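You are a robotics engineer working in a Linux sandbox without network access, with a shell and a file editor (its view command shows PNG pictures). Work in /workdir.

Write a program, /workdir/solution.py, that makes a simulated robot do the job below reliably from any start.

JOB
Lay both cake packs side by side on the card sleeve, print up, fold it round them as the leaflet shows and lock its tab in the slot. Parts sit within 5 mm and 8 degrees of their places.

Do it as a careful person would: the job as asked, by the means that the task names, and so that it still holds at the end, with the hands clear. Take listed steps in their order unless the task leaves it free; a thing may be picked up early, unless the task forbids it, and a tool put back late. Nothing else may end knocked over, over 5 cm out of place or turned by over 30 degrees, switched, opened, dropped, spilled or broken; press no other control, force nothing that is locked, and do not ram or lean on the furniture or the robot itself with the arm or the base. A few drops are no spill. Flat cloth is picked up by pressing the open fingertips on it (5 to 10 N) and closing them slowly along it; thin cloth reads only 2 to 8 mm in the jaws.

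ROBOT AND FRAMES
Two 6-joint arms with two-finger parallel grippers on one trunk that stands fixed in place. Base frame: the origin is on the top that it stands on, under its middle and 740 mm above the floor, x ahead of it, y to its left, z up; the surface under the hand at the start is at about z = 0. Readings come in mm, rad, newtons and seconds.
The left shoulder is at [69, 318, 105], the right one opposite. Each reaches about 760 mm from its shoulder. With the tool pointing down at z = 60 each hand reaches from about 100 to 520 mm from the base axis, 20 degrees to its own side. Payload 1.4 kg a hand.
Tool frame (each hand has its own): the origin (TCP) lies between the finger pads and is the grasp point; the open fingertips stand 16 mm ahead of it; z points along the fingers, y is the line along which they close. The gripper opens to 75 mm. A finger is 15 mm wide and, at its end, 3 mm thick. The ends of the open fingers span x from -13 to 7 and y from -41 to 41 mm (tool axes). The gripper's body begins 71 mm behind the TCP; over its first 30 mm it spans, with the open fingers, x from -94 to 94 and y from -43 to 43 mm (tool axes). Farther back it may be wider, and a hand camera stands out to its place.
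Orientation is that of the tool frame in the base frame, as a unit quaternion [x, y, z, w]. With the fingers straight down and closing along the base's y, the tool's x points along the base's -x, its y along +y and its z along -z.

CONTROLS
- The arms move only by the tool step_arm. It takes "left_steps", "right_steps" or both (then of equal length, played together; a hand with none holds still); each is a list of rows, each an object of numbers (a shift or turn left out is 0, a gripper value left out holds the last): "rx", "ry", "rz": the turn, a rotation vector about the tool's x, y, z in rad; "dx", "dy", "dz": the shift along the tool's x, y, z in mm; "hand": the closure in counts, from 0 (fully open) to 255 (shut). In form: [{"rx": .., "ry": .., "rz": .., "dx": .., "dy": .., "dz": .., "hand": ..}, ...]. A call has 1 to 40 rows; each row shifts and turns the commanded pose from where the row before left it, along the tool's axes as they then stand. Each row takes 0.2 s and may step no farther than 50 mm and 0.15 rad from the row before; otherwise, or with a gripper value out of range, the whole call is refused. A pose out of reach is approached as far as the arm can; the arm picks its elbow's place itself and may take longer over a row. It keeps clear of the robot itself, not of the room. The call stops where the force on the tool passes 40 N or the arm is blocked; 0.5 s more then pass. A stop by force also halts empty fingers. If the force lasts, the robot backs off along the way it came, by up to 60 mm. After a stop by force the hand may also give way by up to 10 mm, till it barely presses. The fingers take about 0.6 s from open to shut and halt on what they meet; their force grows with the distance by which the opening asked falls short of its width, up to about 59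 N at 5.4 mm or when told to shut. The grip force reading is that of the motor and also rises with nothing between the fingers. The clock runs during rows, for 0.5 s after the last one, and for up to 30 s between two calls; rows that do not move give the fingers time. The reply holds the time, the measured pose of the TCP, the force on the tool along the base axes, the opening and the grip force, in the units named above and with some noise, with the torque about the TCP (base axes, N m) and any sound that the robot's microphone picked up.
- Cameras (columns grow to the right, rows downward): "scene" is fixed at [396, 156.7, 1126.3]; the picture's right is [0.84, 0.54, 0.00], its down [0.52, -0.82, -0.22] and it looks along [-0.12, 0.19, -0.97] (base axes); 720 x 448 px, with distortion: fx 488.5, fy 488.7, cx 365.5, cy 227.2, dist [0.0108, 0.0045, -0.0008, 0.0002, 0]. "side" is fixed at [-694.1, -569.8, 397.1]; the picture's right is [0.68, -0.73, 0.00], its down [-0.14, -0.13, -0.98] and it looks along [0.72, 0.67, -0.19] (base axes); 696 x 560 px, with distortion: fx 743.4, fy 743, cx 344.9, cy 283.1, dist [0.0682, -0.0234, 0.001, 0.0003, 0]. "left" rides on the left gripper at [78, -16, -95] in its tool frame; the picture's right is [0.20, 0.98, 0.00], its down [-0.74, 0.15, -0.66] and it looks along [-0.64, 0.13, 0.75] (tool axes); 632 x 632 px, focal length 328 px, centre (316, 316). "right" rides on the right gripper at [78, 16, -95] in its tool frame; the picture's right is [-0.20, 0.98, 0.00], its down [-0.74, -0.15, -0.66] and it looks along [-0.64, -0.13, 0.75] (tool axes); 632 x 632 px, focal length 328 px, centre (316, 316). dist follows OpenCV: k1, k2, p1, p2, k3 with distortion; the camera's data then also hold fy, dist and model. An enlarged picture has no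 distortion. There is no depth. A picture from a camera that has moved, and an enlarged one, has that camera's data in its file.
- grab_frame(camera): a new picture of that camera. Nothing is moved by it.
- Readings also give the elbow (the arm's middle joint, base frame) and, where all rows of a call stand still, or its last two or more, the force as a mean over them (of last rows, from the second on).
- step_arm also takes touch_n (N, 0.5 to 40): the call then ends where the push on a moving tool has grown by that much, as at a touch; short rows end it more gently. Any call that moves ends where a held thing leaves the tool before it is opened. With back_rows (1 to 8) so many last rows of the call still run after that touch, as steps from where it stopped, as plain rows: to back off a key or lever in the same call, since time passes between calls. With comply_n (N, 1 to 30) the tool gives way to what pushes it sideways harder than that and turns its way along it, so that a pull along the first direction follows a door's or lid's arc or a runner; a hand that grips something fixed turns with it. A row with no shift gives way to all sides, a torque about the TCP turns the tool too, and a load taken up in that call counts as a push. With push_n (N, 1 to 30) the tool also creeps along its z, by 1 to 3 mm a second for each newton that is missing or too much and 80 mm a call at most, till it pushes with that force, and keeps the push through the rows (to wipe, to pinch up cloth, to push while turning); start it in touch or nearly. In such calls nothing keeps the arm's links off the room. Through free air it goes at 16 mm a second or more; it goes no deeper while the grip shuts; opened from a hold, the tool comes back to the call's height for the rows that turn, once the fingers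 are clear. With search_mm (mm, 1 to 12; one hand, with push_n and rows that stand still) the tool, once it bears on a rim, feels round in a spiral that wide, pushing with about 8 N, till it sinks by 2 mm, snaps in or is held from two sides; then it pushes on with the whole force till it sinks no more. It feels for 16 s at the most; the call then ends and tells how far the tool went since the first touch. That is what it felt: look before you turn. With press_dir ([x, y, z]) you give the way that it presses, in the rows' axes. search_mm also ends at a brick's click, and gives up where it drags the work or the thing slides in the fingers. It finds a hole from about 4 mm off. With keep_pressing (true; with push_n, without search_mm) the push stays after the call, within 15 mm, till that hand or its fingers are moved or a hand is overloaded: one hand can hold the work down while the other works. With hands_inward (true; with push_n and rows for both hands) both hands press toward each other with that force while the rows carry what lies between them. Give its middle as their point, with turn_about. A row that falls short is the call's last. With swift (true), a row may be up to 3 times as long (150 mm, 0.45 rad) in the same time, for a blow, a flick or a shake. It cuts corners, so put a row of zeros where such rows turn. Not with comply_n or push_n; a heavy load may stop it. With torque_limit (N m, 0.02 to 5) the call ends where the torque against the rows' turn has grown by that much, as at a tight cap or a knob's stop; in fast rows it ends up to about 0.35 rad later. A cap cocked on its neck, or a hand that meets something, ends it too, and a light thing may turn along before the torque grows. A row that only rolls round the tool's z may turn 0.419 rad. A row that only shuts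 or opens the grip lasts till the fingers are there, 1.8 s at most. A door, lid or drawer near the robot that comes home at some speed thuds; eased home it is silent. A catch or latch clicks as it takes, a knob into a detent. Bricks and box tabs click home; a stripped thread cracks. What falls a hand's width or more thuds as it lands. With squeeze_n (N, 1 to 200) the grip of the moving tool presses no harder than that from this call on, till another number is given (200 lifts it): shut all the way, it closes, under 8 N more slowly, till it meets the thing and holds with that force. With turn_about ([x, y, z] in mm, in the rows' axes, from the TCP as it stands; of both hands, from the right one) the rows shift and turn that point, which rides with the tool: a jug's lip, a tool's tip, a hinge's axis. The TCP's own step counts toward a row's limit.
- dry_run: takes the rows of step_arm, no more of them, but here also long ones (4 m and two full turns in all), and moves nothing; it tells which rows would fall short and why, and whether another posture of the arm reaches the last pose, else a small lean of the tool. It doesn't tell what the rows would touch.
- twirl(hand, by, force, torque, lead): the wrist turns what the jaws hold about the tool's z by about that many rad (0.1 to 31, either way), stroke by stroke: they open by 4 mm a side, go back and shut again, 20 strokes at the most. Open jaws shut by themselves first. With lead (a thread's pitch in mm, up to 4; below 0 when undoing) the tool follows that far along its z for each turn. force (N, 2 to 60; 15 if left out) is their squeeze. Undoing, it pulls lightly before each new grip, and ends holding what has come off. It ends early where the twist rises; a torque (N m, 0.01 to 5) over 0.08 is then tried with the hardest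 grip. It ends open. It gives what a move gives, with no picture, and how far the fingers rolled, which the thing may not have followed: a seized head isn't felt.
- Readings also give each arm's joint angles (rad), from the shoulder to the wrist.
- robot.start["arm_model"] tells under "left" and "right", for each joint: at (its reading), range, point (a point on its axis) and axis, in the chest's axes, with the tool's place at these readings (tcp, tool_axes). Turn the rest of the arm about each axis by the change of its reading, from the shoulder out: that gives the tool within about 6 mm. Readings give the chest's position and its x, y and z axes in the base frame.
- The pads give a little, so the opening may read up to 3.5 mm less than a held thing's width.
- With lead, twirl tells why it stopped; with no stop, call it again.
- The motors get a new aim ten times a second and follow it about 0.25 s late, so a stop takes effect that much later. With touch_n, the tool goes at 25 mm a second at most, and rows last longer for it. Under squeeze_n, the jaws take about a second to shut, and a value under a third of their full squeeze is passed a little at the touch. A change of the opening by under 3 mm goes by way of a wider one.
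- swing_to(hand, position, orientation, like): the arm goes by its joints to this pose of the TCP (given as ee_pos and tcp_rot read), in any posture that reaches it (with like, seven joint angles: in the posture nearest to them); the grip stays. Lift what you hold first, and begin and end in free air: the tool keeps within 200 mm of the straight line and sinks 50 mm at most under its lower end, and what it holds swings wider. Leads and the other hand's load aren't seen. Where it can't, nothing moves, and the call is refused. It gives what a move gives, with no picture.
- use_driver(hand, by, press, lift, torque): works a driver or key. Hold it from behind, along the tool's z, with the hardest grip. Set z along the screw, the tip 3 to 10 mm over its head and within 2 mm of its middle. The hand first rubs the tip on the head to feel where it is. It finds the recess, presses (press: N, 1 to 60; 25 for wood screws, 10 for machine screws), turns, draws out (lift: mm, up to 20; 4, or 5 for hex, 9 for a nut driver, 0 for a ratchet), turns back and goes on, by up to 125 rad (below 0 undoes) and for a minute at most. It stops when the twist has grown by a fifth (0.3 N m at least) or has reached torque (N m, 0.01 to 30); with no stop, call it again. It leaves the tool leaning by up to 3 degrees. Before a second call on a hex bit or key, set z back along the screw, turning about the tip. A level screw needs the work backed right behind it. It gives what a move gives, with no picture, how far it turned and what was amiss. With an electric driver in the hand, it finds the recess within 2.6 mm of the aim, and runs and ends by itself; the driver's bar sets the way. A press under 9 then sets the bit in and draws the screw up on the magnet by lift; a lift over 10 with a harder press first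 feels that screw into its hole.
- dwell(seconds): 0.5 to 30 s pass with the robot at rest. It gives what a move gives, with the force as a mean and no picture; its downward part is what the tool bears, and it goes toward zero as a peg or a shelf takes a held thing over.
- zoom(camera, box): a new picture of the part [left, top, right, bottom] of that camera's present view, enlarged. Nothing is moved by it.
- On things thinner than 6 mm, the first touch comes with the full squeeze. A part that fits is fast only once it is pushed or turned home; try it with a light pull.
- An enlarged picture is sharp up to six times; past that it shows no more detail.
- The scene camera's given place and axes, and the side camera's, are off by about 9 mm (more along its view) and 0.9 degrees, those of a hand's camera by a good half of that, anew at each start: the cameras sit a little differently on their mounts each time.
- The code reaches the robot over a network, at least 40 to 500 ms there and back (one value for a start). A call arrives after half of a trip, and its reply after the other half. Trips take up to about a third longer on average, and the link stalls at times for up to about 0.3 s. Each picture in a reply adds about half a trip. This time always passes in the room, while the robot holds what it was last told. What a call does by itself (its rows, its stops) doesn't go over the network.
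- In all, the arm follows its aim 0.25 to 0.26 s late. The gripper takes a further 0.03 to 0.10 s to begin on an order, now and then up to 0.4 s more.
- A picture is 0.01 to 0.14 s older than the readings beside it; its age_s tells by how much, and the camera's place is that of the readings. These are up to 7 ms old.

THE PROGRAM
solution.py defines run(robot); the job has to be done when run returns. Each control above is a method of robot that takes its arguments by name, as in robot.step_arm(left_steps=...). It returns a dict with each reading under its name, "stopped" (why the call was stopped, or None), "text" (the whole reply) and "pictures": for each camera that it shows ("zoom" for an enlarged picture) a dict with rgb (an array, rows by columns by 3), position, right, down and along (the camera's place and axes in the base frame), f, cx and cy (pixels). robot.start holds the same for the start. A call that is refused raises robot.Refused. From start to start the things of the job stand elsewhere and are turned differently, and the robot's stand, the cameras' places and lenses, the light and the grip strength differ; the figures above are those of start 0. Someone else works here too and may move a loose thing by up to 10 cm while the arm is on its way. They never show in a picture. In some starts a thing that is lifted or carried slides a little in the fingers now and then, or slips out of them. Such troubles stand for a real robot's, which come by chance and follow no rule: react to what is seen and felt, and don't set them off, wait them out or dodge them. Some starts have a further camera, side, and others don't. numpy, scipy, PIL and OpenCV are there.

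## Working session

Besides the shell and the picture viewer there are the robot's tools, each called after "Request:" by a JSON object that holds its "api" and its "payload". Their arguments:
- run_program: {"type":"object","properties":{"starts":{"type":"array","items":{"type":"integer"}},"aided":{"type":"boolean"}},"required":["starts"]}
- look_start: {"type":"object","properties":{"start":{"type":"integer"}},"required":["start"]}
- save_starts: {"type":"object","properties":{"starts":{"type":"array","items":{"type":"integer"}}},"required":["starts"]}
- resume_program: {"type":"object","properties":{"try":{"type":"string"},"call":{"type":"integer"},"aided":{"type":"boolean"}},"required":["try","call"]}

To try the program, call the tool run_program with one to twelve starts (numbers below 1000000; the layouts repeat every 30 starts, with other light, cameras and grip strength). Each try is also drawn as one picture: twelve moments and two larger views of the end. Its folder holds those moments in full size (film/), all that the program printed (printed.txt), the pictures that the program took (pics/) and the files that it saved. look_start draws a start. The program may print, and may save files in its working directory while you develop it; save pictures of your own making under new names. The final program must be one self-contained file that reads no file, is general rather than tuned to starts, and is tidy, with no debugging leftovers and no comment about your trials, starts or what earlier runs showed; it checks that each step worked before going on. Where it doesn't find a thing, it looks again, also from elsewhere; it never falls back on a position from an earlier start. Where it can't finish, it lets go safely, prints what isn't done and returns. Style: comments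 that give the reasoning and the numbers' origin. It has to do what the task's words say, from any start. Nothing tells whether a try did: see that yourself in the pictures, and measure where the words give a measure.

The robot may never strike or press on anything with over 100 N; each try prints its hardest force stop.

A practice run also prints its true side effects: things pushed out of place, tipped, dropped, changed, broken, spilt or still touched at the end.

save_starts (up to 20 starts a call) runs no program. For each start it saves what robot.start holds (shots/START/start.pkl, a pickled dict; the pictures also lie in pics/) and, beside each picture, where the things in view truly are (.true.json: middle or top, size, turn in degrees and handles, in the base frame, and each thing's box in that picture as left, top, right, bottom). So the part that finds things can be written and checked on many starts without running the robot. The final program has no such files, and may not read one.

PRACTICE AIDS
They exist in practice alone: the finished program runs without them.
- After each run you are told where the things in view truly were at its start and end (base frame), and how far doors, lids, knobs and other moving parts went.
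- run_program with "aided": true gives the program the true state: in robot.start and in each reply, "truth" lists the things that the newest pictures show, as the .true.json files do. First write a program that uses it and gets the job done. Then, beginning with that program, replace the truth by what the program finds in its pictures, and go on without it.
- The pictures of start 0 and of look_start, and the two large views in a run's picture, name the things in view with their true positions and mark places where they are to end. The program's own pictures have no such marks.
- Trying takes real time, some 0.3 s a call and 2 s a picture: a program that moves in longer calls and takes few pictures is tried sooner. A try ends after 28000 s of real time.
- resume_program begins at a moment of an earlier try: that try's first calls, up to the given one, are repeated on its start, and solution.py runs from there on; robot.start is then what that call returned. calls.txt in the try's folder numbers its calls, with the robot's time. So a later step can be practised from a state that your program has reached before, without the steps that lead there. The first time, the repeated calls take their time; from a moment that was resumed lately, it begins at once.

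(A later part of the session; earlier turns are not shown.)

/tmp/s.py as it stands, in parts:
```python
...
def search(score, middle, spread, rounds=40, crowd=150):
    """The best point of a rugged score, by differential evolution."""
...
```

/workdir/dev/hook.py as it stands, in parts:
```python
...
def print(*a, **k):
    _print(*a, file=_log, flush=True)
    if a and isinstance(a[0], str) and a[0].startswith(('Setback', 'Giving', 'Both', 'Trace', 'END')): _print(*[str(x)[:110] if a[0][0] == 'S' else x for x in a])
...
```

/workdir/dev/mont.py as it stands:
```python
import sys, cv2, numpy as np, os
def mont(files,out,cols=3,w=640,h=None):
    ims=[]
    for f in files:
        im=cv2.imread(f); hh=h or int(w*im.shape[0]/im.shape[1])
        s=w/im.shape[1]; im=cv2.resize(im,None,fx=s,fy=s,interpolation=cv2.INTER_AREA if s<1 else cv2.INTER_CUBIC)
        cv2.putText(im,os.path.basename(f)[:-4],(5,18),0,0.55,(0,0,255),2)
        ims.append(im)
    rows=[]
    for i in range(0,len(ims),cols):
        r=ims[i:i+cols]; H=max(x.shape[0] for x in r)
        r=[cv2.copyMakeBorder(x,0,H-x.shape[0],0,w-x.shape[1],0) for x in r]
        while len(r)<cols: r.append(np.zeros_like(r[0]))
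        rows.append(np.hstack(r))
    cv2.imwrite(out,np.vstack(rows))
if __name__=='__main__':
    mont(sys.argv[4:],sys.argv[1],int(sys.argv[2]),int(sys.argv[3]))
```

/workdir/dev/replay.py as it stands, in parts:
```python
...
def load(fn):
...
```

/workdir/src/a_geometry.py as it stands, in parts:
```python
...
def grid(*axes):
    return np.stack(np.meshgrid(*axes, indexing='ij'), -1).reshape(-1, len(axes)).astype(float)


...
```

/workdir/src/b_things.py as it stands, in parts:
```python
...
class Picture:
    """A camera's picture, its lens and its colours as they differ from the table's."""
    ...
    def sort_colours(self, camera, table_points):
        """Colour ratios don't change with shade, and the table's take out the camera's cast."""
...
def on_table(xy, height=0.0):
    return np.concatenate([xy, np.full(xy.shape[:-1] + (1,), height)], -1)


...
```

```bash
cd /workdir; ls runs/045_start16/pics | head -40; sed -n 34,50p runs/045_start16/log.txt | cut -c1-200; python3 dev/mont.py view/m.jpg 4 1600 $(ls runs/045_start16/pics/*.png | head -12)
```

```text
000_left.json
000_left.png
000_right.json
000_right.png
000_scene.json
000_scene.png
000_side.json
000_side.png
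003_scene.json
003_scene.png
006_scene.json
006_scene.png
008_scene.json
008_scene.png
011_scene.json
011_scene.png
013_scene.json
013_scene.png
016_scene.json
016_scene.png
018_scene.json
018_scene.png
021_scene.json
021_scene.png
025_scene.json
025_scene.png
027_scene.json
027_scene.png
030_scene.json
030_scene.png
033_scene.json
033_scene.png
035_scene.json
035_scene.png
038_scene.json
038_scene.png
040_scene.json
040_scene.png
042_scene.json
042_scene.png
45 travel miss 1.2 lag [ 2.8 -3.5  1.6  6.3 -2.7  2.7] head [ 1 -1  1  1 -1  1] err [ 0.1  2.6 -1.9  5.7 -4.  -0.1]
46 see hand [2] ok[2] no[] [ 0  0 87]/[ 0  0 87] 0.4s jump[-0.4 -3.8  0.7] B[ 266  232 -150] f[ 0  0 20] P(-366.6,13.1,20/64) P(-172.7,-177.9,20/89)
        T[ 266  244 -150] f[0, 0, 20] P(-165.9,-173.3,20/92) P(-370.6,14.2,20/63)
47 travel miss 2.9 lag [ 1.3  1.7  2.2 -3.  -4.3 -6.6] head [ 1  1  1  1 -1 -1] err [-1.4 -6.  -1.  -7.  -5.  -6.2]
48 see hand [0, 1, 2] ok[0] no[] [172   0   0]/[176   0   0] 0.6s jump[ 5.2  6.9 -4.3] B[ 267  237 -152] f[ 0  0 20] P(-364.7,4.1,20/65) P(-163.2,-185.3,20/92)
        T[ 266  244 -150] f[0, 0, 20] P(-165.9,-173.3,20/92) P(-370.6,14.2,20/63)
49 travel miss 2.1 lag [ 0.6 -5.5  3.1 -7.6  5.3 -1.8] head [-1 -1  1 -1  1 -1] err [ 4.4  0.4 -0.1 -5.4  5.1 -0.6]
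50 see hand [0, 1, 2] ok[1, 2] no[] [  7 106  57]/[  7 106  78] 1.8s jump[-2.6  9.2 -3.7] B[ 262  237 -150] f[ 0  0 20] P(-374.2,13.8,20/64) P(-168.5,-171.1,20/92)
        T[ 266  244 -150] f[0, 0, 20] P(-165.9,-173.3,20/92) P(-370.6,14.2,20/63)
51 travel miss 1.5 lag [ 5.1  1.2 -3.3  2.1 -1.2  2.6] head [ 1 -1  1  1 -1  1] err [ 2.6  5.9 -6.5  1.9 -0.9 -0.1]
52 see hand [0, 1, 2] ok[0] no[] [189   0   0]/[195   0   0] 0.8s jump[ 0.8 -0.7  0.5] B[ 262  237 -150] f[ 0  0 20] P(-373.5,13.6,20/64) P(-167.7,-171.3,20/92)
        T[ 266  244 -150] f[0, 0, 20] P(-165.9,-173.3,20/92) P(-370.6,14.2,20/63)
53 travel miss 3.8 lag [ 1.3  8.9 -7.6  0.   5.8  2.4] head [ 1  1 -1  1  1  1] err [-1.5  1.1 -9.8 -0.7  5.5 -0.3]
54 see hand [0, 1, 2] ok[0] no[] [163   0   0]/[170   0   0] 0.7s jump[-0.5  1.   0.6] B[ 262  237 -150] f[ 0  0 19] P(-373.2,14.9,20/64) P(-168.0,-170.5,20/92)
        T[ 266  244 -150] f[0, 0, 20] P(-165.9,-173.3,20/92) P(-370.6,14.2,20/63)
55 travel miss 3.3 lag [-4.6  7.5 -3.8 -8.   8.1 -7.4] head [-1  1 -1 -1  1 -1] err [-1.2  1.  -5.1 -5.1  7.2 -6.1]
56 see hand [0, 1, 2] ok[1, 2] no[] [  4 104  89]/[  4 104 104] 0.6s jump[ 1.  -1.1  0.2] B[ 263  237 -150] f[ 0  0 19] P(-372.7,13.7,20/64) P(-167.9,-170.9,20/92)
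```

View /workdir/view/m.jpg

```text
read_image /workdir/view/m.jpg failed: ret.returncode=1, ret.stderr=b'convert: the picture is 6400x3592 pixels; each side may be at most 4096\n'
```

```bash
cd /workdir; sed -n 62,261p src/b_things.py
```

```text
        axes = np.array([data['right'], data['down'], data['along']]).T
        self.given[:3, :3] = Rotation.from_matrix(axes).as_matrix()
        self.focal = np.array([data['f'], data.get('fy') or data['f']])
        self.centre = np.array([data['cx'], data['cy']]) - 0.5
        self.distortion = np.zeros(5) if data.get('dist') is None else np.array(data['dist'])
        self.rgb = np.asarray(data['rgb'], np.float32)
        self.size = np.array(self.rgb.shape[1::-1])

    def pixels(self, camera, points):
        """Where points show when the camera has this pose; far outside if behind it."""
        P = placed(inv(camera), points)
        depth = P[..., Z]
        x, y = (np.clip(P[..., i] / np.maximum(depth, 1), -2, 2) for i in (X, Y))
        k1, k2, p1, p2, k3 = self.distortion
        r2 = x * x + y * y
        g = 1 + r2 * (k1 + r2 * (k2 + r2 * k3))
        uv = np.stack([x * g + 2 * p1 * x * y + p2 * (r2 + 2 * x * x),
                       y * g + 2 * p2 * x * y + p1 * (r2 + 2 * y * y)], -1)
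        return np.where(((depth > 10) & (r2 < 2.2))[..., None], uv * self.focal + self.centre, -999)

    def shows(self, uv, border=0):
        return ((uv >= border) & (uv <= self.size - 1 - border)).all(-1)

    def at(self, image, uv, outside=False):
        ij = np.clip(np.rint(uv).astype(int), 0, self.size - 1)
        return np.where(self.shows(uv), image[ij[..., 1], ij[..., 0]], outside)

    def sort_colours(self, camera, table_points):
        """Colour ratios don't change with shade, and the table's take out the camera's cast."""
        red, green, blue = cv2.split(cv2.GaussianBlur(self.rgb, (0, 0), 0.8) + 4)
        maps = np.log(green / red), np.log(green / blue), (red + green + blue) / 3
        uv = self.pixels(camera, table_points)
        u, v, light = (self.at(m, uv) for m in maps)
        beige = (u > -0.25) & (u < 0.08) & (v > 0.08) & (v < 0.36) & (light > 45)
        if beige.sum() < 10:
            raise Setback('the picture shows no table')
        beige &= light > 0.75 * np.median(light[beige])
        u0, v0, light0 = (np.median(m[beige]) for m in (u, v, light))
        u, v, self.light = maps[0] - u0, maps[1] - v0, maps[2] / light0
        # Against the table the card has u = 0.5, a pack v = 0.3 to 0.9, the floor u = -0.08.
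        self.hue = np.stack([u, v])
        self.mask = np.stack([(u > 0.3) & (v > -0.15), (v > 0.27) & (u < 0.12)])
        # The robot's parts are dark; so are the card's cut edges, but those are thin.
        dark = (self.light < np.where(v < -0.04, 0.5, 0.3)) & ~self.mask.any(0)
        self.dark = cv2.morphologyEx(dark.astype(np.uint8), cv2.MORPH_OPEN, np.ones((5, 5))) > 0
        # These are linear in the share that a thing has of a pixel, so they don't shift edges.
        red, green, blue = cv2.split(self.rgb)
        self.tint = np.stack([green - np.exp(u0) * red, green - np.exp(v0) * blue]) / light0
        return self

    def blot(self, camera, outline):
        """A mask of what a flat or convex thing with these corners covers."""
        mask = np.zeros(self.light.shape, np.uint8)
        between = np.linspace(0, 1, 12)[:, None, None, None]
        points = between * outline[:, None] + (1 - between) * outline
        uv = self.pixels(camera, points.reshape(-1, 3))
        uv = uv[uv[:, 0] > -999]
        if len(uv):
            cv2.fillConvexPoly(mask, cv2.convexHull(uv.astype(np.int32)), 1)
        return mask > 0


def on_table(xy, height=0.0):
    return np.concatenate([xy, np.full(xy.shape[:-1] + (1,), height)], -1)


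def softened(mask, pixels=1.5):
    return cv2.GaussianBlur(mask.astype(np.float32), (0, 0), pixels)


def leaflet_blot(picture, camera, leaflet):
    return picture.blot(camera, placed(flat(leaflet) @ LEAFLET_FACE, LEAFLET_CORNERS))


def gripper_blot(picture, mount, width):
    """A mask of what the fingers and the gripper's body hide from the hand's camera."""
    finger = np.array([[x, y, z] for back, thick, z in ((-7, 4, 17), (-66, 26, -48))
                       for x in (back, 8) for y in (-1, thick)]) + [0, width / 2, 0]
    parts = finger, finger * [1, -1, 1], grid([-92, 12], [-72, 72], [-62, -75])
    return np.any([picture.blot(mount, part) for part in parts], 0)


def find_leaflet(picture, camera, near=None):
    """The leaflet's spot, by its print, and the share of the print that matches there."""
    u, v = picture.hue
    green, yellow = picture.mask[GREEN] | (u > 0.25) & (v > -0.12), picture.mask[YELLOW]
    blank = (v < -0.05) & (u < 0.2) & (picture.light > 0.55)
    spots = on_table(np.concatenate(LEAFLET_PRINT).astype(float))
    kinds = np.repeat(range(3), [len(s) for s in LEAFLET_PRINT])

    def scorer(blur):
        maps = [softened(m, blur) for m in (green, yellow, blank)]

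        def score(leaflet):
            face = flat(leaflet) @ LEAFLET_FACE
            uv = picture.pixels(camera, placed(face, spots))
            shares = [picture.at(m, uv[:, kinds == k]).mean(-1) for k, m in enumerate(maps)]
            facing = ((camera[:3, 3] - face[:, :3, 3]) * face[:, :3, Z]).sum(-1) > 0
            return np.cbrt(np.prod(shares, 0)) * facing
        return score

    if near is None:
        # Its green drawings lie low on the sheet, so green spots tell where to try.
        xy = grid(np.arange(-650, 750, 24), np.arange(-750, 750, 24))
        xy = xy[picture.at(softened(green, 4), picture.pixels(camera, on_table(xy, 60))) > 0.3]
        yaw = rad(np.arange(0, 360, 6))
        tried = flat(np.c_[np.repeat(xy, len(yaw), 0), np.tile(yaw, len(xy))])
        tried = spot_of(np.concatenate([tried @ shift(-127, -33), tried @ shift(25, -46)]))
        if not len(tried):
            return np.zeros(3), 0.0
        near = tried[np.argsort(-scorer(4)(tried))[:4]]
    sharp = scorer(1.5)
    return max((search(sharp, spot, [15, 15, 0.08], 20, 60) for spot in np.atleast_2d(near)),
               key=lambda found: found[1])


def table_votes(picture, camera, leaflet, standing):
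    """For each pixel, how much it speaks for or against being table."""
    # The floor can be of the table's colour, but a sharp edge parts them. So the table is
    # the smooth beige that reaches in between the things that stand on it.
    u, v = (softened(hue) for hue in picture.hue)
    logs = np.log(cv2.GaussianBlur(picture.rgb, (0, 0), 1.5) + 8)
    slope = np.hypot(*np.gradient(logs, axis=(0, 1))).max(-1)
    sheet = leaflet_blot(picture, camera, leaflet)
    feet = placed(flat(leaflet), LEAFLET_CORNERS[:2])[:, :2]
    sure = picture.blot(camera, on_table(np.r_[feet, standing, [arm_base(1), arm_base(-1), [0, 0]]]))
    beige = (np.abs(u) < 0.1) & (v > -0.08) & (v < 0.14) & ~sheet
    smooth = beige & (slope < 0.009 + np.median(slope[beige & sure]))
    _, labels = cv2.connectedComponents(cv2.erode(smooth.astype(np.uint8), np.ones((4, 4))))
    seeds = np.bincount(labels[sure], minlength=labels.max() + 1) > 40
    grown = cv2.dilate((seeds[labels] & (labels > 0)).astype(np.uint8), np.ones((9, 9))) > 0
    unsure = picture.dark | picture.mask.any(0) | sheet | (labels > 0)
    return np.where(grown | sure, 1.0, np.where(unsure, 0, -0.3))


class Table:
    """The table top: a rectangle given by the normals of its edges and their offsets."""

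    def __init__(self, pictures, camera, leaflet, standing):
        steps = np.arange(-1000, 1000, 8)
        cells, middle, best = on_table(grid(steps, steps)), len(steps) // 2, -np.inf
        # The arm hides a different part in each picture, so the best vote counts.
        votes = np.max([p.at(table_votes(p, camera, leaflet, standing), p.pixels(camera, cells))
                        for p in pictures], 0).astype(np.float32).reshape(len(steps), -1) - 0.03
        for degrees in range(90):
            turned = cv2.warpAffine(votes, cv2.getRotationMatrix2D((middle, middle), -degrees, 1),
                                    votes.shape, borderValue=-0.03)
            # The mast stands on the table, so the rectangle is grown from the origin.
            ends = [[middle - 15, middle + 15], [middle - 15, middle + 15]]
            for axis in (0, 1) * 3:
                low, high = ends[1 - axis]
                sums = np.cumsum(np.moveaxis(turned, axis, 0)[:, low:high].sum(1))
                ends[axis] = [sums[:middle].argmin() + 1, sums[middle:].argmax() + middle + 1]
            total = turned[slice(*ends[0]), slice(*ends[1])].sum()
            if total > best:
                best, (x, y) = total, (np.array(ends) - middle - 0.5) * 8
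                axes = turn(Z, rad(degrees))[:2, :2].T
                self.normals = np.concatenate([axes, -axes])
                self.offsets = np.array([x[1], y[1], -x[0], -y[0]])

    def inside(self, xy):
        """How far points lie inside each of the four edges."""
        return self.offsets - xy[..., :2] @ self.normals.T


def find_oblong(picture, camera, colour, size, ignored):
    """The spot of the best oblong of this colour and size, and the share of it that shows."""
    mask = picture.mask[colour] & ~ignored
    if colour == YELLOW:
        mask = (picture.hue[1] > 0.17) & (picture.hue[0] < 0.1) & ~ignored & (
            softened(mask, 6) > 0.02)
    bare = (np.abs(picture.hue) < 0.1).all(0) & ~picture.dark & ~ignored
    fill, out = softened(mask) - 0.7 * softened(bare), softened(mask)
    half = np.asarray(size) / 2
    inner = grid(np.linspace(-0.92, 0.92, 14), [-0.75, -0.25, 0.25, 0.75], [1]) * half
    rim = np.r_[grid(np.linspace(-1, 1, 10), [-1, 1], [0]), grid([-1, 1], [-0.6, 0, 0.6], [0])]
    # A tall thing's sides show too, so its rim is looked for that much farther out.
    rim *= half + 5 + 0.4 * half[Z]

    def score(spots):
        T = flat(spots) @ shift(z=half[Z])
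        return (picture.at(fill, picture.pixels(camera, placed(T, inner))).mean(-1)
                - 0.5 * picture.at(out, picture.pixels(camera, placed(T, rim))).mean(-1))

    xy = grid(np.arange(-500, 750, 16), np.arange(-850, 850, 16))
    xy = xy[picture.at(out, picture.pixels(camera, on_table(xy, size[Z]))) > 0.5]
    if not len(xy):
        return np.zeros(3), 0.0
    yaw = rad(np.arange(0, 180, 10))
    tried = np.c_[np.repeat(xy, len(yaw), 0), np.tile(yaw, len(xy))]
    return search(score, tried[score(tried).argmax()], [15, 15, 0.1], 20, 60)


def slot_showing(picture, camera, sleeve):
    """How clearly a sleeve at this spot shows a bright slot with green card on both sides."""
    across = grid(np.arange(-78, -28, 0.5), np.linspace(-14, 14, 9), [CARD])
    uv = picture.pixels(camera, placed(flat(sleeve), across))
    green = picture.at(picture.hue[GREEN], uv).reshape(-1, 9).mean(1)
    beside = np.minimum(green[:-28], green[28:])
    return float((beside - green[14:-14])[beside > 0.3].max(initial=0))
```

```bash
cd /workdir; python3 dev/mont.py view/m.jpg 3 560 $(ls runs/045_start16/pics/*scene.png | head -9)
```

```text
(no output)
```

View /workdir/view/m.jpg

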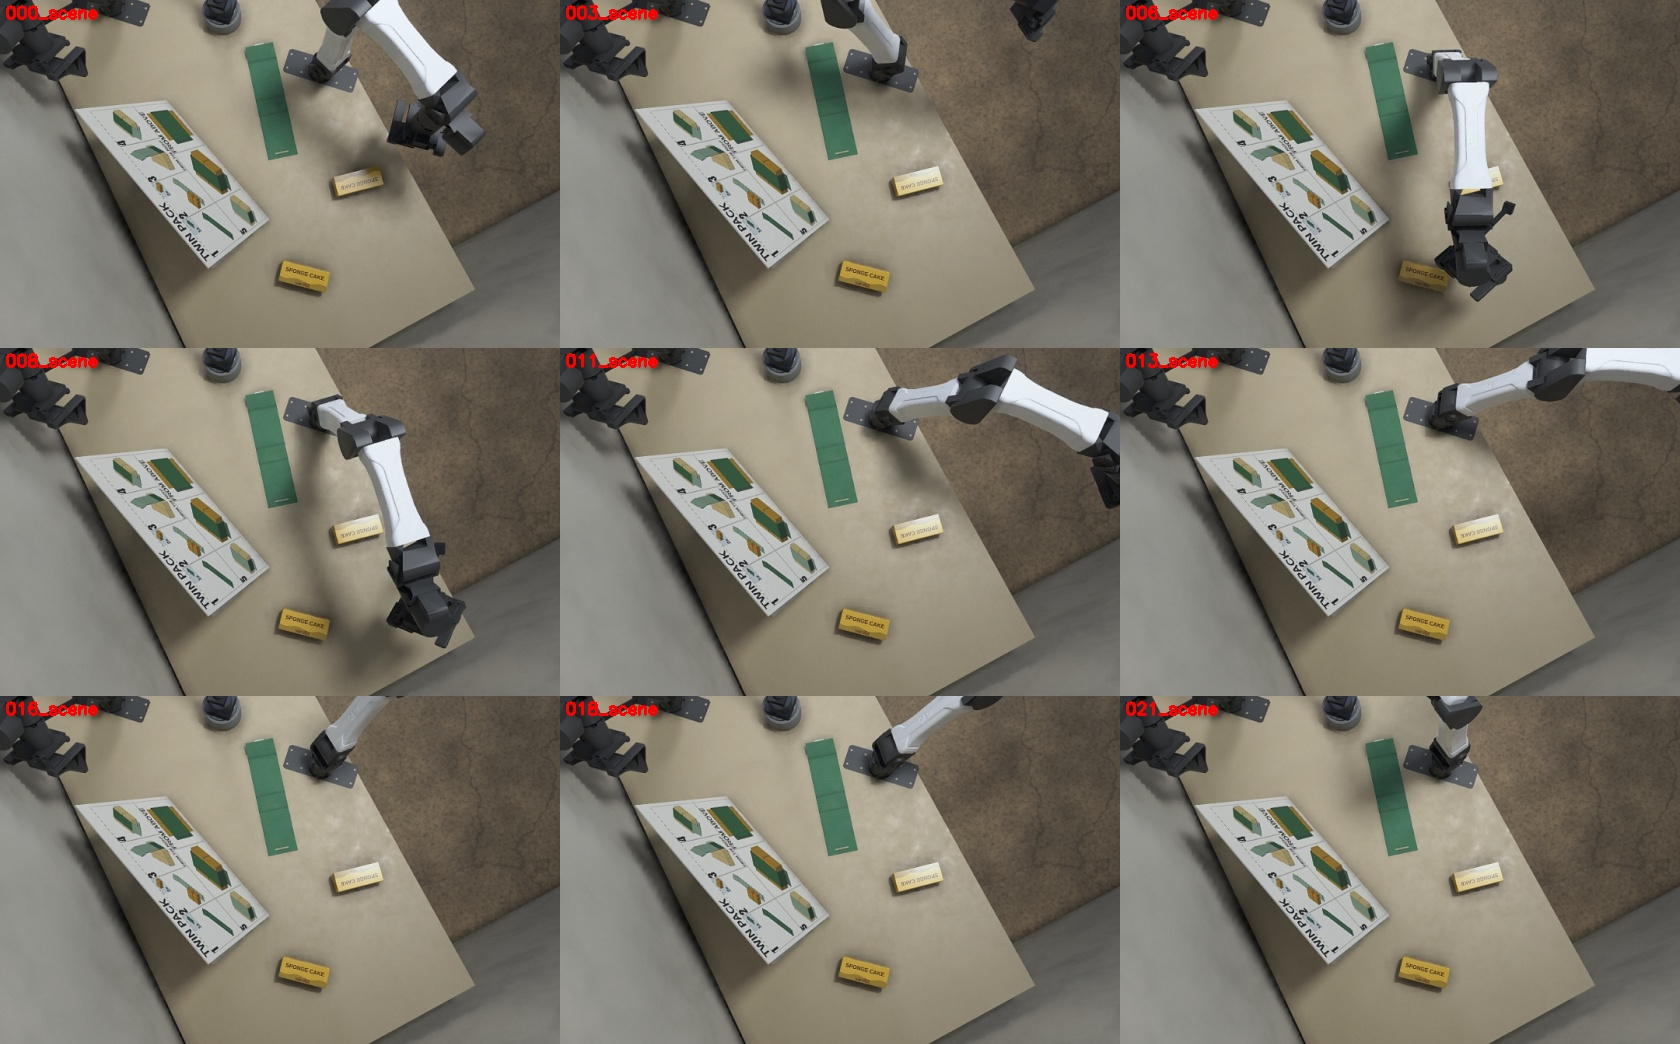

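```bash
cd /workdir; cat dev/replay.py | head -40; cat > /tmp/t1.py <<'EOF'
import sys, json; sys.path.insert(0,'/workdir')
exec(open('/workdir/src/a_geometry.py').read()); exec(open('/workdir/src/b_things.py').read())
from PIL import Image
np.set_printoptions(precision=2, suppress=True, linewidth=220)
d=json.load(open('/workdir/runs/045_start16/pics/016_scene.json')); d['rgb']=np.array(Image.open('/workdir/runs/045_start16/pics/016_scene.png').convert('RGB'))
print({k:v for k,v in d.items() if k!='rgb'})
p=Picture(d); p.sort_colours(p.given,on_table(grid(range(-200, 300, 12), range(-300, 300, 12))))
for y in range(210,256,4): print(y, p.hue[1][y,420:500:5])
for y in range(210,256,4): print(y, p.light[y,420:500:5])
EOF
python3 /tmp/t1.py
```

```text
import pickle,glob,sys,time,os
for f in sorted(glob.glob('/workdir/src/[a-z]_*.py')): exec(open(f).read())
np.set_printoptions(precision=2,suppress=True,linewidth=200)
def load(fn):
    d=pickle.load(open(fn,'rb'));B=Belief.__new__(Belief);B.__dict__.update(d['B'])
    p=Picture.__new__(Picture);p.__dict__.update(d['p']);p.rgb=p.rgb.astype(np.float32)
    p.blind=np.unpackbits(d['blind'])[:p.rgb.shape[0]*p.rgb.shape[1]].reshape(p.rgb.shape[:2])>0
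    C=B.camera(p)
    cells=grid(range(-200,300,12),range(-300,300,12)) if p.mount is None else C[:2,3]+grid(range(-400,400,12),range(-400,400,12))
    p.sort_colours(C,on_table(cells))
    return B,p,d
{'position': [494.5, 324.7, 1110.9], 'right': [-0.3054, 0.9522, 0.0], 'down': [0.9446, 0.3029, -0.1266], 'along': [-0.1205, -0.0386, -0.992], 'f': 544.9, 'cx': 365.5, 'cy': 227.2, 'fy': 545.1, 'dist': [0.0108, 0.0045, -0.0008, 0.0002, 0], 'model': 'radial', 'age_s': 0.087}
210 [ 0.   -0.01 -0.01 -0.01 -0.02 -0.04 -0.05 -0.03 -0.02 -0.03 -0.01 -0.   -0.03 -0.04 -0.06 -0.05]
214 [-0.01 -0.01 -0.01 -0.   -0.03 -0.05 -0.04 -0.05 -0.01 -0.03 -0.02  0.01 -0.05 -0.07 -0.05 -0.04]
218 [-0.01 -0.02 -0.02 -0.02 -0.04 -0.04 -0.03 -0.04 -0.   -0.07 -0.09 -0.1  -0.09 -0.07 -0.03 -0.05]
222 [-0.01 -0.02 -0.04 -0.04 -0.04 -0.   -0.05 -0.1  -0.12 -0.11 -0.09 -0.06 -0.03 -0.01  0.01 -0.04]
226 [-0.01 -0.02  0.01  0.02  0.01 -0.01 -0.04 -0.06 -0.04 -0.03 -0.02 -0.    0.01  0.02  0.06 -0.03]
230 [-0.02  0.02  0.12  0.05  0.03  0.05  0.06  0.05  0.04  0.03  0.01 -0.   -0.02  0.02  0.08 -0.03]
234 [-0.01  0.01  0.28  0.12  0.13  0.12  0.09  0.07  0.01 -0.02 -0.03  0.02  0.05  0.1   0.11 -0.03]
238 [-0.    0.    0.45  0.2   0.12  0.07  0.04  0.06  0.07  0.09  0.11  0.13  0.15  0.17  0.13 -0.03]
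242 [ 0.    0.    0.38  0.23  0.08  0.11  0.15  0.16  0.16  0.16  0.2   0.28  0.11 -0.01 -0.02 -0.03]
246 [ 0.01  0.    0.25  0.27  0.24  0.23  0.2   0.24  0.3   0.04 -0.01 -0.03 -0.03 -0.02 -0.02 -0.02]
250 [-0.   -0.    0.13  0.3   0.31  0.32  0.08  0.03 -0.01 -0.03 -0.02 -0.02 -0.03 -0.02 -0.01 -0.02]
254 [-0.01 -0.01  0.01  0.03  0.01  0.02  0.01  0.01 -0.01 -0.02 -0.01 -0.01 -0.03 -0.02 -0.01 -0.02]
210 [0.99 1.02 1.01 1.   1.03 1.01 1.02 0.96 0.92 0.93 0.88 0.87 0.95 1.   1.07 1.08]
214 [0.99 0.98 0.96 0.93 0.98 1.02 0.96 0.97 0.86 0.88 0.88 0.85 1.08 1.31 1.04 1.04]
218 [0.98 0.97 0.97 0.93 0.94 0.91 0.89 0.87 0.81 1.13 1.36 1.4  1.37 1.34 0.93 1.  ]
222 [0.96 0.94 0.97 0.9  0.91 0.9  1.1  1.29 1.36 1.35 1.36 1.36 1.37 1.35 0.92 0.97]
226 [0.94 0.93 0.97 1.05 1.17 1.21 1.21 1.25 1.31 1.32 1.34 1.34 1.32 1.31 1.03 0.92]
230 [0.94 0.79 0.97 1.1  1.13 1.22 1.28 1.3  1.31 1.31 1.29 1.21 1.12 1.18 1.21 0.91]
234 [0.89 0.47 0.73 1.15 1.21 1.23 1.25 1.25 1.13 1.15 1.1  1.13 1.2  1.23 1.21 0.94]
238 [0.86 0.42 0.55 1.16 1.11 1.05 0.98 1.03 1.09 1.18 1.23 1.22 1.19 0.99 0.83 0.97]
242 [0.87 0.45 0.45 1.14 0.97 1.1  1.17 1.18 1.18 1.16 0.91 0.5  0.39 0.48 0.89 0.95]
246 [0.88 0.53 0.4  1.11 1.12 1.14 1.11 0.82 0.42 0.41 0.45 0.55 0.74 0.84 0.91 0.96]
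250 [0.91 0.67 0.39 0.91 0.76 0.39 0.38 0.41 0.49 0.79 0.86 0.89 0.93 0.91 0.91 0.96]
254 [0.93 0.81 0.47 0.42 0.44 0.54 0.71 0.8  0.84 0.9  0.9  0.9  0.96 0.94 0.93 0.98]
```

```bash
cd /workdir; for d in runs/042_* runs/045_*; do echo "$(basename $d): crease $(grep -m1 '< crease' $d/log.txt | grep -o 'f\[[^]]*\]') | $(grep 'dbg tab\|dbg missed\|heard: click' $d/log.txt | head -9 | sed -E 's/.*dbg tab \[ *([-0-9.]+) +([-0-9.]+).*true \[ *([-0-9.]+) +([-0-9.]+) *\].* w([0-9.]+) miss([0-9.]+).*/(\3,\4 w\5 m\6)/; s/.*dbg missed.*/MISS/; s/.*heard.*/click/' | tr '\n' ' ') first $(grep -m1 'dbg tab' $d/log.txt | grep -o 'f\[[^]]*\]')"; done
```

```text
042_start0: crease f[34, 29, 65] | (-49.7,17.6 w48.3 m1.9) (-49.4,7.7 w45.4 m3.1) (-47.,2.9 w42.4 m3.1) (-45.4,2.4 w41.4 m2.8) click  first f[80, 91, 83]
042_start1: crease f[48, 13, 66] | (-56.4,14.6 w48.4 m5.5) (-50.6,4.1 w43.3 m3.3) click (-46.4,1.3 w39.4 m4.7)  first f[90, 83, 82]
042_start10: crease f[44, 20, 64] | (-49.6,16.3 w48.0 m2.6) (-49.,4.2 w44.8 m3.4) (-46.6,3.2 w41.9 m3.1) (-46.7,3.1 w41.9 m3.0) click (-45.4,1.2 w41.0 m2.0)  first f[81, 91, 84]
042_start11: crease f[46, 14, 64] | (-49.7,20.6 w48.6 m4.0) (-53.6,6.5 w45.7 m4.0) (-50.8,3.9 w40.7 m4.4) (-48.5,2.3 w36.7 m4.3) (-49.5,6.3 w36.7 m4.2) (-47.9,2.3 w32.8 m3.9) (-48.8,6.1 w32.8 m3.4) (-49.8,4.3 w31.3 m3.7) (-48.3,3.7 w29.9 m3.8)  first f[87, 82, 91]
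042_start12: crease f[46, 19, 64] | (-50.,15.8 w48.7 m2.5) (-49.5,6.8 w45.6 m2.0) (-47.2,3.9 w42.5 m2.0) (-44.8,2.1 w40.6 m1.2) (-46.1,4.3 w40.6 m2.5) click  first f[80, 93, 81]
042_start4: crease f[43, 21, 64] | (-52.,15.8 w48.1 m4.3) (-47.,3.6 w42.9 m3.3) (-47.1,3.2 w42.9 m2.9) (-46.1,1.7 w41.1 m2.2) click  first f[88, 84, 87]
042_start6: crease  |  first 
042_start7: crease f[46, 17, 65] | (-48.3,23.3 w48.6 m3.2) (-51.9,5.4 w46.6 m2.9) click (-46.8,1.4 w41.5 m2.9)  first f[81, 87, 88]
042_start8: crease f[44, 22, 66] | (-51.,24.3 w48.1 m4.7) (-55.6,3.6 w43.9 m3.3) (-51.6,2.1 w39.2 m4.0) (-51.6,3.3 w39.1 m2.8) (-48.8,2.3 w34.0 m2.8) (-50.2,5.4 w34.0 m2.3) (-49.5,6.3 w31.1 m3.8) (-48.8,6.6 w29.9 m4.5) (-49.,6.6 w29.9 m5.0)  first f[87, 81, 90]
042_start9: crease f[39, 25, 64] | (-50.7,13.3 w48.3 m3.9) (-46.7,5.8 w44.1 m4.3) click  first f[88, 85, 88]
045_start13: crease f[45, 19, 65] | (-47.5,18.4 w48.3 m2.3) (-49.6,8.4 w47.4 m2.1) (-47.5,3.2 w45.4 m1.4) (-46.,3. w44.5 m1.5) click  first f[80, 91, 86]
045_start14: crease f[34, 27, 68] | (-47.7,13.5 w48.4 m2.7) (-47.5,10. w48.4 m3.6) (-45.3,2.8 w46.4 m2.2) click  first f[86, 87, 90]
045_start15: crease f[46, 16, 66] | (-49.5,15.7 w48.9 m4.7) (-45.4,4.6 w46.2 m3.5) MISS (-47.,9.1 w45.9 m3.4) (-47.9,1.9 w46.2 m3.3) (-48.3,8.1 w45.9 m2.6) (-48.2,8.6 w45.9 m3.3) (-46.7,2.3 w44.0 m2.8) click  first f[86, 86, 89]
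045_start16: crease f[40, 24, 65] | (-50.6,17.9 w48.8 m2.7) (-49.8,9.4 w45.8 m4.0) click (-45.9,1.3 w42.9 m3.1)  first f[82, 90, 83]
045_start17: crease f[30, 31, 67] | (-50.6,21.2 w48.5 m3.0) (-48.9,8.7 w44.6 m6.2) (-46.7,4. w43.6 m4.9) click  first f[81, 88, 84]
045_start18: crease f[44, 18, 66] | (-49.4,19.5 w48.7 m4.2) (-50.5,8.3 w45.7 m5.2) (-48.4,3.7 w42.8 m5.4) (-45.5,1.8 w40.9 m4.6) click  first f[82, 88, 86]
045_start19: crease f[41, 25, 66] | (-49.6,15.1 w48.8 m4.2) (-48.7,9. w46.9 m6.2) (-45.9,3.9 w45.8 m5.1) (-45.9,4.1 w45.8 m4.7) (-48.3,2.4 w46.8 m3.1) (-46.8,2.3 w45.8 m3.8) click  first f[82, 90, 84]
045_start20: crease f[45, 19, 64] | (-52.4,15.4 w49.2 m3.4) (-47.,4.8 w44.5 m2.4) (-46.9,4. w44.5 m3.0) (-45.2,2.7 w43.5 m3.0) (-46.3,3.8 w43.5 m1.9) click  first f[85, 88, 83]
045_start21: crease  |  first 
045_start22: crease f[45, 19, 65] | (-52.9,20.2 w48.3 m5.3) (-48.1,2.2 w44.6 m3.2) (-48.5,3.8 w44.6 m3.4) (-47.3,5.5 w42.7 m4.2) (-47.8,5.9 w42.7 m2.8) (-49.7,5.5 w40.5 m3.8) (-46.7,5.1 w36.7 m1.5) (-47.4,5. w37.8 m1.9) (-48.1,5.5 w35.6 m2.9)  first f[86, 84, 86]
045_start23: crease f[26, 35, 68] | (-47.5,36.7 w49.1 m14.3) (-53.4,27.2 w49.0 m2.7) (-55.4,23.5 w45.1 m11.4) (-57.6,16.3 w41.4 m17.9) (-57.7,2.4 w36.5 m16.5) (-57.6,2.3 w36.5 m14.9) (-57.7,2.5 w36.4 m12.8) (-57.5,2.3 w36.4 m10.8) (-57.5,2.5 w36.4 m8.2)  first f[51, 113, 58]
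045_start24: crease f[33, 33, 66] | (-46.6,14. w49.2 m1.3) (-45.9,9. w48.1 m2.0) (-46.4,6.6 w48.1 m2.4) click  first f[81, 92, 87]
```

```bash
cd /workdir; for d in runs/042_* runs/045_*; do echo "$(basename $d): lay $(grep '< lay_packs' $d/log.txt | tail -1 | grep -o 'P(.*') | snug $(grep '< snug_packs' $d/log.txt | tail -1| grep -o 'P(.*') | crease $(grep -m1 '< crease' $d/log.txt | grep -o 'P(.*') | end $(grep '^END' $d/log.txt | sed 's/|.*//' | grep -o 'P(.*')"; done | sed 's/,22\//\//g'; cat runs/045_start22/pics/$(ls runs/045_start22/pics | grep true | tail -1) 2>/dev/null | head -60
```

```text
042_start0: lay P(41.2,0.7/89) P(-18.4,0.2/91) | snug P(41.2,0.7/90) P(-17.2,0.9/91) | crease P(34.2,1.3/90) P(-16.3,0.7/89) | end P(35.2,1.1/90) P(-15.3,0.5/90) 
042_start1: lay P(-21.9,-1.5/90) P(36.8,-1.5/90) | snug P(-20.5,-1.4/90) P(34.0,-1.6/90) | crease P(-24.0,-2.3/90) P(27.6,-1.2/90) | end P(-19.7,-2.1/89) P(30.5,-2.5/89) 
042_start10: lay P(-19.1,0.6/90) P(37.5,-0.5/90) | snug P(-16.3,0.4/90) P(34.6,-1.7/92) | crease P(-15.5,1.1/90) P(34.7,-0.3/90) | end P(-15.6,-0.3/90) P(34.6,-1.7/90) 
042_start11: lay P(-21.2,0.7/91) P(36.2,2.3/90) | snug P(-21.2,0.7/91) P(36.2,2.3/90) | crease P(-17.7,-0.1/90) P(32.6,1.7/90) | end P(-14.9,-0.2/90) P(34.0,1.6/90) 
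042_start12: lay P(38.2,2.9/91) P(-20.1,0.9/91) | snug P(37.7,2.0/91) P(-19.2,0.4/91) | crease P(34.6,2.6/90) P(-15.2,1.5/90) | end P(34.6,2.6/90) P(-15.2,1.5/90) 
042_start4: lay P(-21.5,0.8/90) P(37.2,-0.1/89) | snug P(-20.2,1.3/90) P(37.2,-0.1/89) | crease P(-20.2,1.3/90) P(35.3,0.7/90) | end P(-18.4,0.5/91) P(31.8,0.1/91) 
042_start6: lay  | snug  | crease  | end P(37.3,1.5/91) P(-135.5,398.4,20/95) 
042_start7: lay P(35.9,3.2/90) P(-20.7,2.1/90) | snug P(35.3,1.9/90) P(-19.3,2.5/89) | crease P(33.2,2.4/90) P(-17.1,1.9/90) | end P(34.6,1.7/90) P(-15.0,1.1/90) 
042_start8: lay P(35.3,-1.7/90) P(-22.8,-0.8/90) | snug P(33.9,-1.5/90) P(-21.4,-1.0/90) | crease P(33.9,-2.1/90) P(-20.8,-1.4/89) | end P(34.1,-0.7/90) P(-15.1,-2.0/90) 
042_start9: lay P(-20.8,1.9/90) P(37.1,1.2/91) | snug P(-20.8,1.9/90) P(36.2,1.5/91) | crease P(-21.7,2.7/91) P(35.3,1.3/90) | end P(-18.5,2.4/89) P(30.9,1.0/89) 
045_start13: lay P(38.3,-0.2/90) P(-18.5,1.5/90) | snug P(38.2,1.3/90) P(-14.4,3.2/90) | crease P(34.1,-0.5/90) P(-15.1,2.5/90) | end P(34.7,0.3/90) P(-15.8,3.1/90) 
045_start14: lay P(-19.6,2.1/91) P(37.2,0.5/91) | snug P(-17.4,1.9/91) P(35.0,0.6/92) | crease P(-17.8,1.4/90) P(33.6,-0.4/91) | end P(-17.3,2.2/90) P(32.8,0.2/90) 
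045_start15: lay P(-22.8,-0.0/90) P(37.2,1.1/91) | snug P(-17.2,-0.7/90) P(35.0,0.7/91) | crease P(-18.0,-1.4/90) P(32.0,-0.4/90) | end P(-15.8,-0.9/90) P(34.2,0.1/90) 
045_start16: lay P(36.8,3.0/90) P(-21.0,1.7/90) | snug P(34.0,2.5/90) P(-17.4,1.5/90) | crease P(34.6,3.3/90) P(-16.0,1.8/90) | end P(34.0,2.5/90) P(-16.0,1.8/90) 
045_start17: lay P(36.4,1.4/90) P(-23.3,-2.0/90) | snug P(34.2,1.7/89) P(-19.2,-1.2/89) | crease P(31.9,2.6/92) P(-17.8,-1.3/91) | end P(34.4,0.9/90) P(-16.1,-2.4/90) 
045_start18: lay P(-20.5,0.0/90) P(37.5,-0.6/90) | snug P(-16.3,-0.1/90) P(34.7,-0.5/90) | crease P(-16.3,0.1/90) P(34.0,1.0/90) | end P(-16.3,0.1/90) P(34.0,1.0/90) 
045_start19: lay P(-21.0,0.7/89) P(37.0,0.7/90) | snug P(-17.0,1.6/89) P(33.0,0.8/89) | crease P(-15.0,-0.2/90) P(35.1,1.2/90) | end P(-16.0,0.6/90) P(33.1,1.8/90) 
045_start20: lay P(38.1,0.1/90) P(-20.6,0.1/89) | snug P(34.9,0.4/89) P(-17.5,-0.2/89) | crease P(34.5,-0.5/90) P(-16.5,-0.6/88) | end P(34.9,0.4/90) P(-15.6,-1.0/90) 
045_start21: lay  | snug  | crease  | end P(139.0,88.0,20/4) P(-151.0,109.0,20/1) 
045_start22: lay P(37.1,3.0/90) P(-21.0,0.2/90) | snug P(36.2,3.5/91) P(-15.2,0.7/90) | crease P(33.1,3.3/90) P(-18.3,1.5/89) | end P(34.5,3.8/90) P(-15.2,1.0/90) 
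045_start23: lay P(-19.7,1.2/90) P(37.4,0.1/90) | snug P(-16.9,1.8/90) P(33.8,0.1/91) | crease P(-16.1,0.9/91) P(34.7,0.1/91) | end P(-15.1,1.8/90) P(34.5,-0.3/90) 
045_start24: lay P(-22.0,-0.4/92) P(35.7,-1.5/91) | snug P(-18.8,-1.0/91) P(32.6,-0.9/91) | crease P(-16.1,0.1/91) P(34.0,-1.1/91) | end P(-15.6,0.9/90) P(35.3,-0.8/90) 
```

```bash
cd /workdir; cat > dev/ybias.py <<'EOF'
import re,glob,sys,numpy as np
np.set_printoptions(precision=1,suppress=True,linewidth=200)
for d in sorted(sum([glob.glob(f'runs/{p}_*') for p in sys.argv[1:]],[])):
    L=open(d+'/log.txt').read().split('\n'); cam=0; phase='lay'; out={}
    for i,l in enumerate(L):
        m=re.search(r' cam (-?1)',l)
        if m: cam=int(m[1])
        if '> snug' in l: phase='snug'
        if '> lock' in l: phase='fold'
        if ' see hand' in l:
            P=lambda s:[(float(a),float(b),float(c)) for a,b,c in re.findall(r'P\(([-\d.]+),([-\d.]+),(\d+)',s)]
            B,T=P(l),P(L[i+1]); ok=re.search(r'ok\[(.*?)\]',l)[1]
            for k,b in enumerate(B):
                if abs(b[1])<8 and -30<b[0]<45 and b[2]<24 and str(k+1) in ok and '0' in ok:
                    t=[t for t in T if abs(t[0]-b[0])<12 and abs(t[1]-b[1])<12]
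                    if t: out.setdefault(phase,[]).append((b[0]-t[0][0],b[1]-t[0][1],b[1]))
    side=re.search(r'T\[ *(-?\d+) +(-?\d+)',L[-2]); 
    print(d[5:],'cam',cam,'side',np.sign(int(side[2])) if side else 0,' | '.join(f"{k} ex{np.mean(v,0)[0]:.1f} ey{np.array(v)[:,1][-4:]} by{np.array(v)[:,2][-2:]}" for k,v in out.items() if k!='fold'), 'fold ey %.1f'%np.mean(out['fold'],0)[1] if 'fold' in out else '')
EOF
python3 dev/ybias.py 042 045
```

```text
042_start0 cam 1 side 1 lay ex-1.9 ey[ 0.3  0.3  0.  -0.1] by[0.7 0.1] | snug ex1.7 ey[-0.1 -0.5] by[0.6 0.4] fold ey -0.1
042_start1 cam 1 side 1 lay ex-0.2 ey[-0.1 -0.1 -0.9 -0.7] by[-2.4 -2.2] | snug ex3.1 ey[-0.5 -0.6] by[-2.1 -2. ] fold ey -0.1
042_start10 cam 1 side 1 lay ex-0.3 ey[-0.3 -0.3 -0.3 -0.3] by[ 0.3 -0.8] | snug ex1.7 ey[-0.1  0.6] by[ 0.3 -1.1] fold ey -0.3
042_start11 cam 1 side 1 lay ex-0.1 ey[-0.4 -0.4 -0.4 -0.2] by[1.9 0.5] | snug ex1.3 ey[-0.5 -0.3] by[1.8 0.4] fold ey -0.7
042_start12 cam 1 side 1 lay ex-0.8 ey[-0.4 -0.4 -1.3 -0.2] by[1.6 0.7] | snug ex0.3 ey[-0.3  0.4] by[1.7 0.8] fold ey -0.6
042_start4 cam 1 side 1 lay ex-0.2 ey[-0.3 -0.3 -0.1 -0.3] by[ 0.7 -0.4] | snug ex0.9 ey[-0.3  0.1] by[ 1. -0.] fold ey -0.0
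042_start6 cam 1 side 1 lay ex-0.6 ey[-1.  -0.6 -1.  -0.3] by[0.5 1.2] 
042_start7 cam 1 side 1 lay ex-0.3 ey[ 0.4  0.4 -1.  -1. ] by[1.1 2.2] | snug ex1.0 ey[-0.8  0.3] by[1.7 2.2] fold ey -0.7
042_start8 cam 1 side 1 lay ex0.3 ey[ 0.4  0.4  0.4 -0.4] by[-1.3 -1.2] | snug ex0.2 ey[ 0.4 -0.2  0.1  0. ] by[-1.4 -1. ] fold ey -0.7
042_start9 cam 1 side 1 lay ex-0.8 ey[-0.1 -0.1  0.   0.4] by[1.2 2.3] | snug ex1.2 ey[-0.4  0.4] by[1.1 2.3] fold ey -0.0
045_start13 cam 1 side 1 lay ex-0.5 ey[0.3 0.3 0.4 0.6] by[0.2 2.1] | snug ex1.0 ey[-1.1 -1. ] by[0.2 2.2] fold ey -0.6
045_start14 cam 1 side 1 lay ex-0.7 ey[-0.7 -0.7 -0.9 -0.7] by[-0.4  1.4] | snug ex1.2 ey[-1.  -0.4] by[-0.4  1.5] fold ey -0.2
045_start15 cam 1 side 1 lay ex0.1 ey[-0.4 -1.  -1. ] by[ 0.1 -1. ] | snug ex1.0 ey[-0.4  0.1] by[ 0.3 -0.6] fold ey -0.5
045_start16 cam 1 side 1 lay ex-0.9 ey[ 0.   0.  -0.3 -0.9] by[1.4 2.1] | snug ex0.4 ey[-0.1 -0.4] by[1.4 2.1] fold ey -0.5
045_start17 cam 1 side 1 lay ex0.2 ey[-0.6  0.   0.6] by[ 1.4 -1.4] | snug ex2.1 ey[-0.1 -0.8] by[ 1.6 -2. ] fold ey -0.6
045_start18 cam 1 side 1 lay ex-0.9 ey[-0.7 -0.7 -0.4  0. ] by[-0.4 -0.6] | snug ex0.5 ey[-0.2 -0.1] by[-0.3 -0.6] fold ey -0.0
045_start19 cam 1 side -1 lay ex-0.1 ey[ 0.   0.   0.6 -0.7] by[1.3 0. ] | snug ex-0.2 ey[-0.5 -0.9] by[ 1.1 -0.1] fold ey 0.1
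045_start20 cam 1 side 1 lay ex0.3 ey[-0.3 -0.3 -1.1  0.1] by[-1.   0.2] | snug ex1.9 ey[-0.6  0. ] by[-0.8  0.4] fold ey -0.3
045_start21 cam 1 side 1  
045_start22 cam 1 side 1 lay ex-0.2 ey[ 0.   0.  -0.6  0.3] by[2.4 0.5] | snug ex1.8 ey[-1.1 -0.3] by[2.4 0.4] fold ey -0.9
045_start23 cam 1 side 1 lay ex-0.7 ey[0.1 0.1 0.2 0. ] by[0.3 1.2] | snug ex1.0 ey[-0.1 -0.4] by[0.  1.4] fold ey -0.8
045_start24 cam 1 side 1 lay ex-0.3 ey[-0.2 -0.4  0. ] by[-0.8 -1.5] | snug ex2.3 ey[ 0.3 -0.5] by[-0.7 -1.4] fold ey -0.4
```

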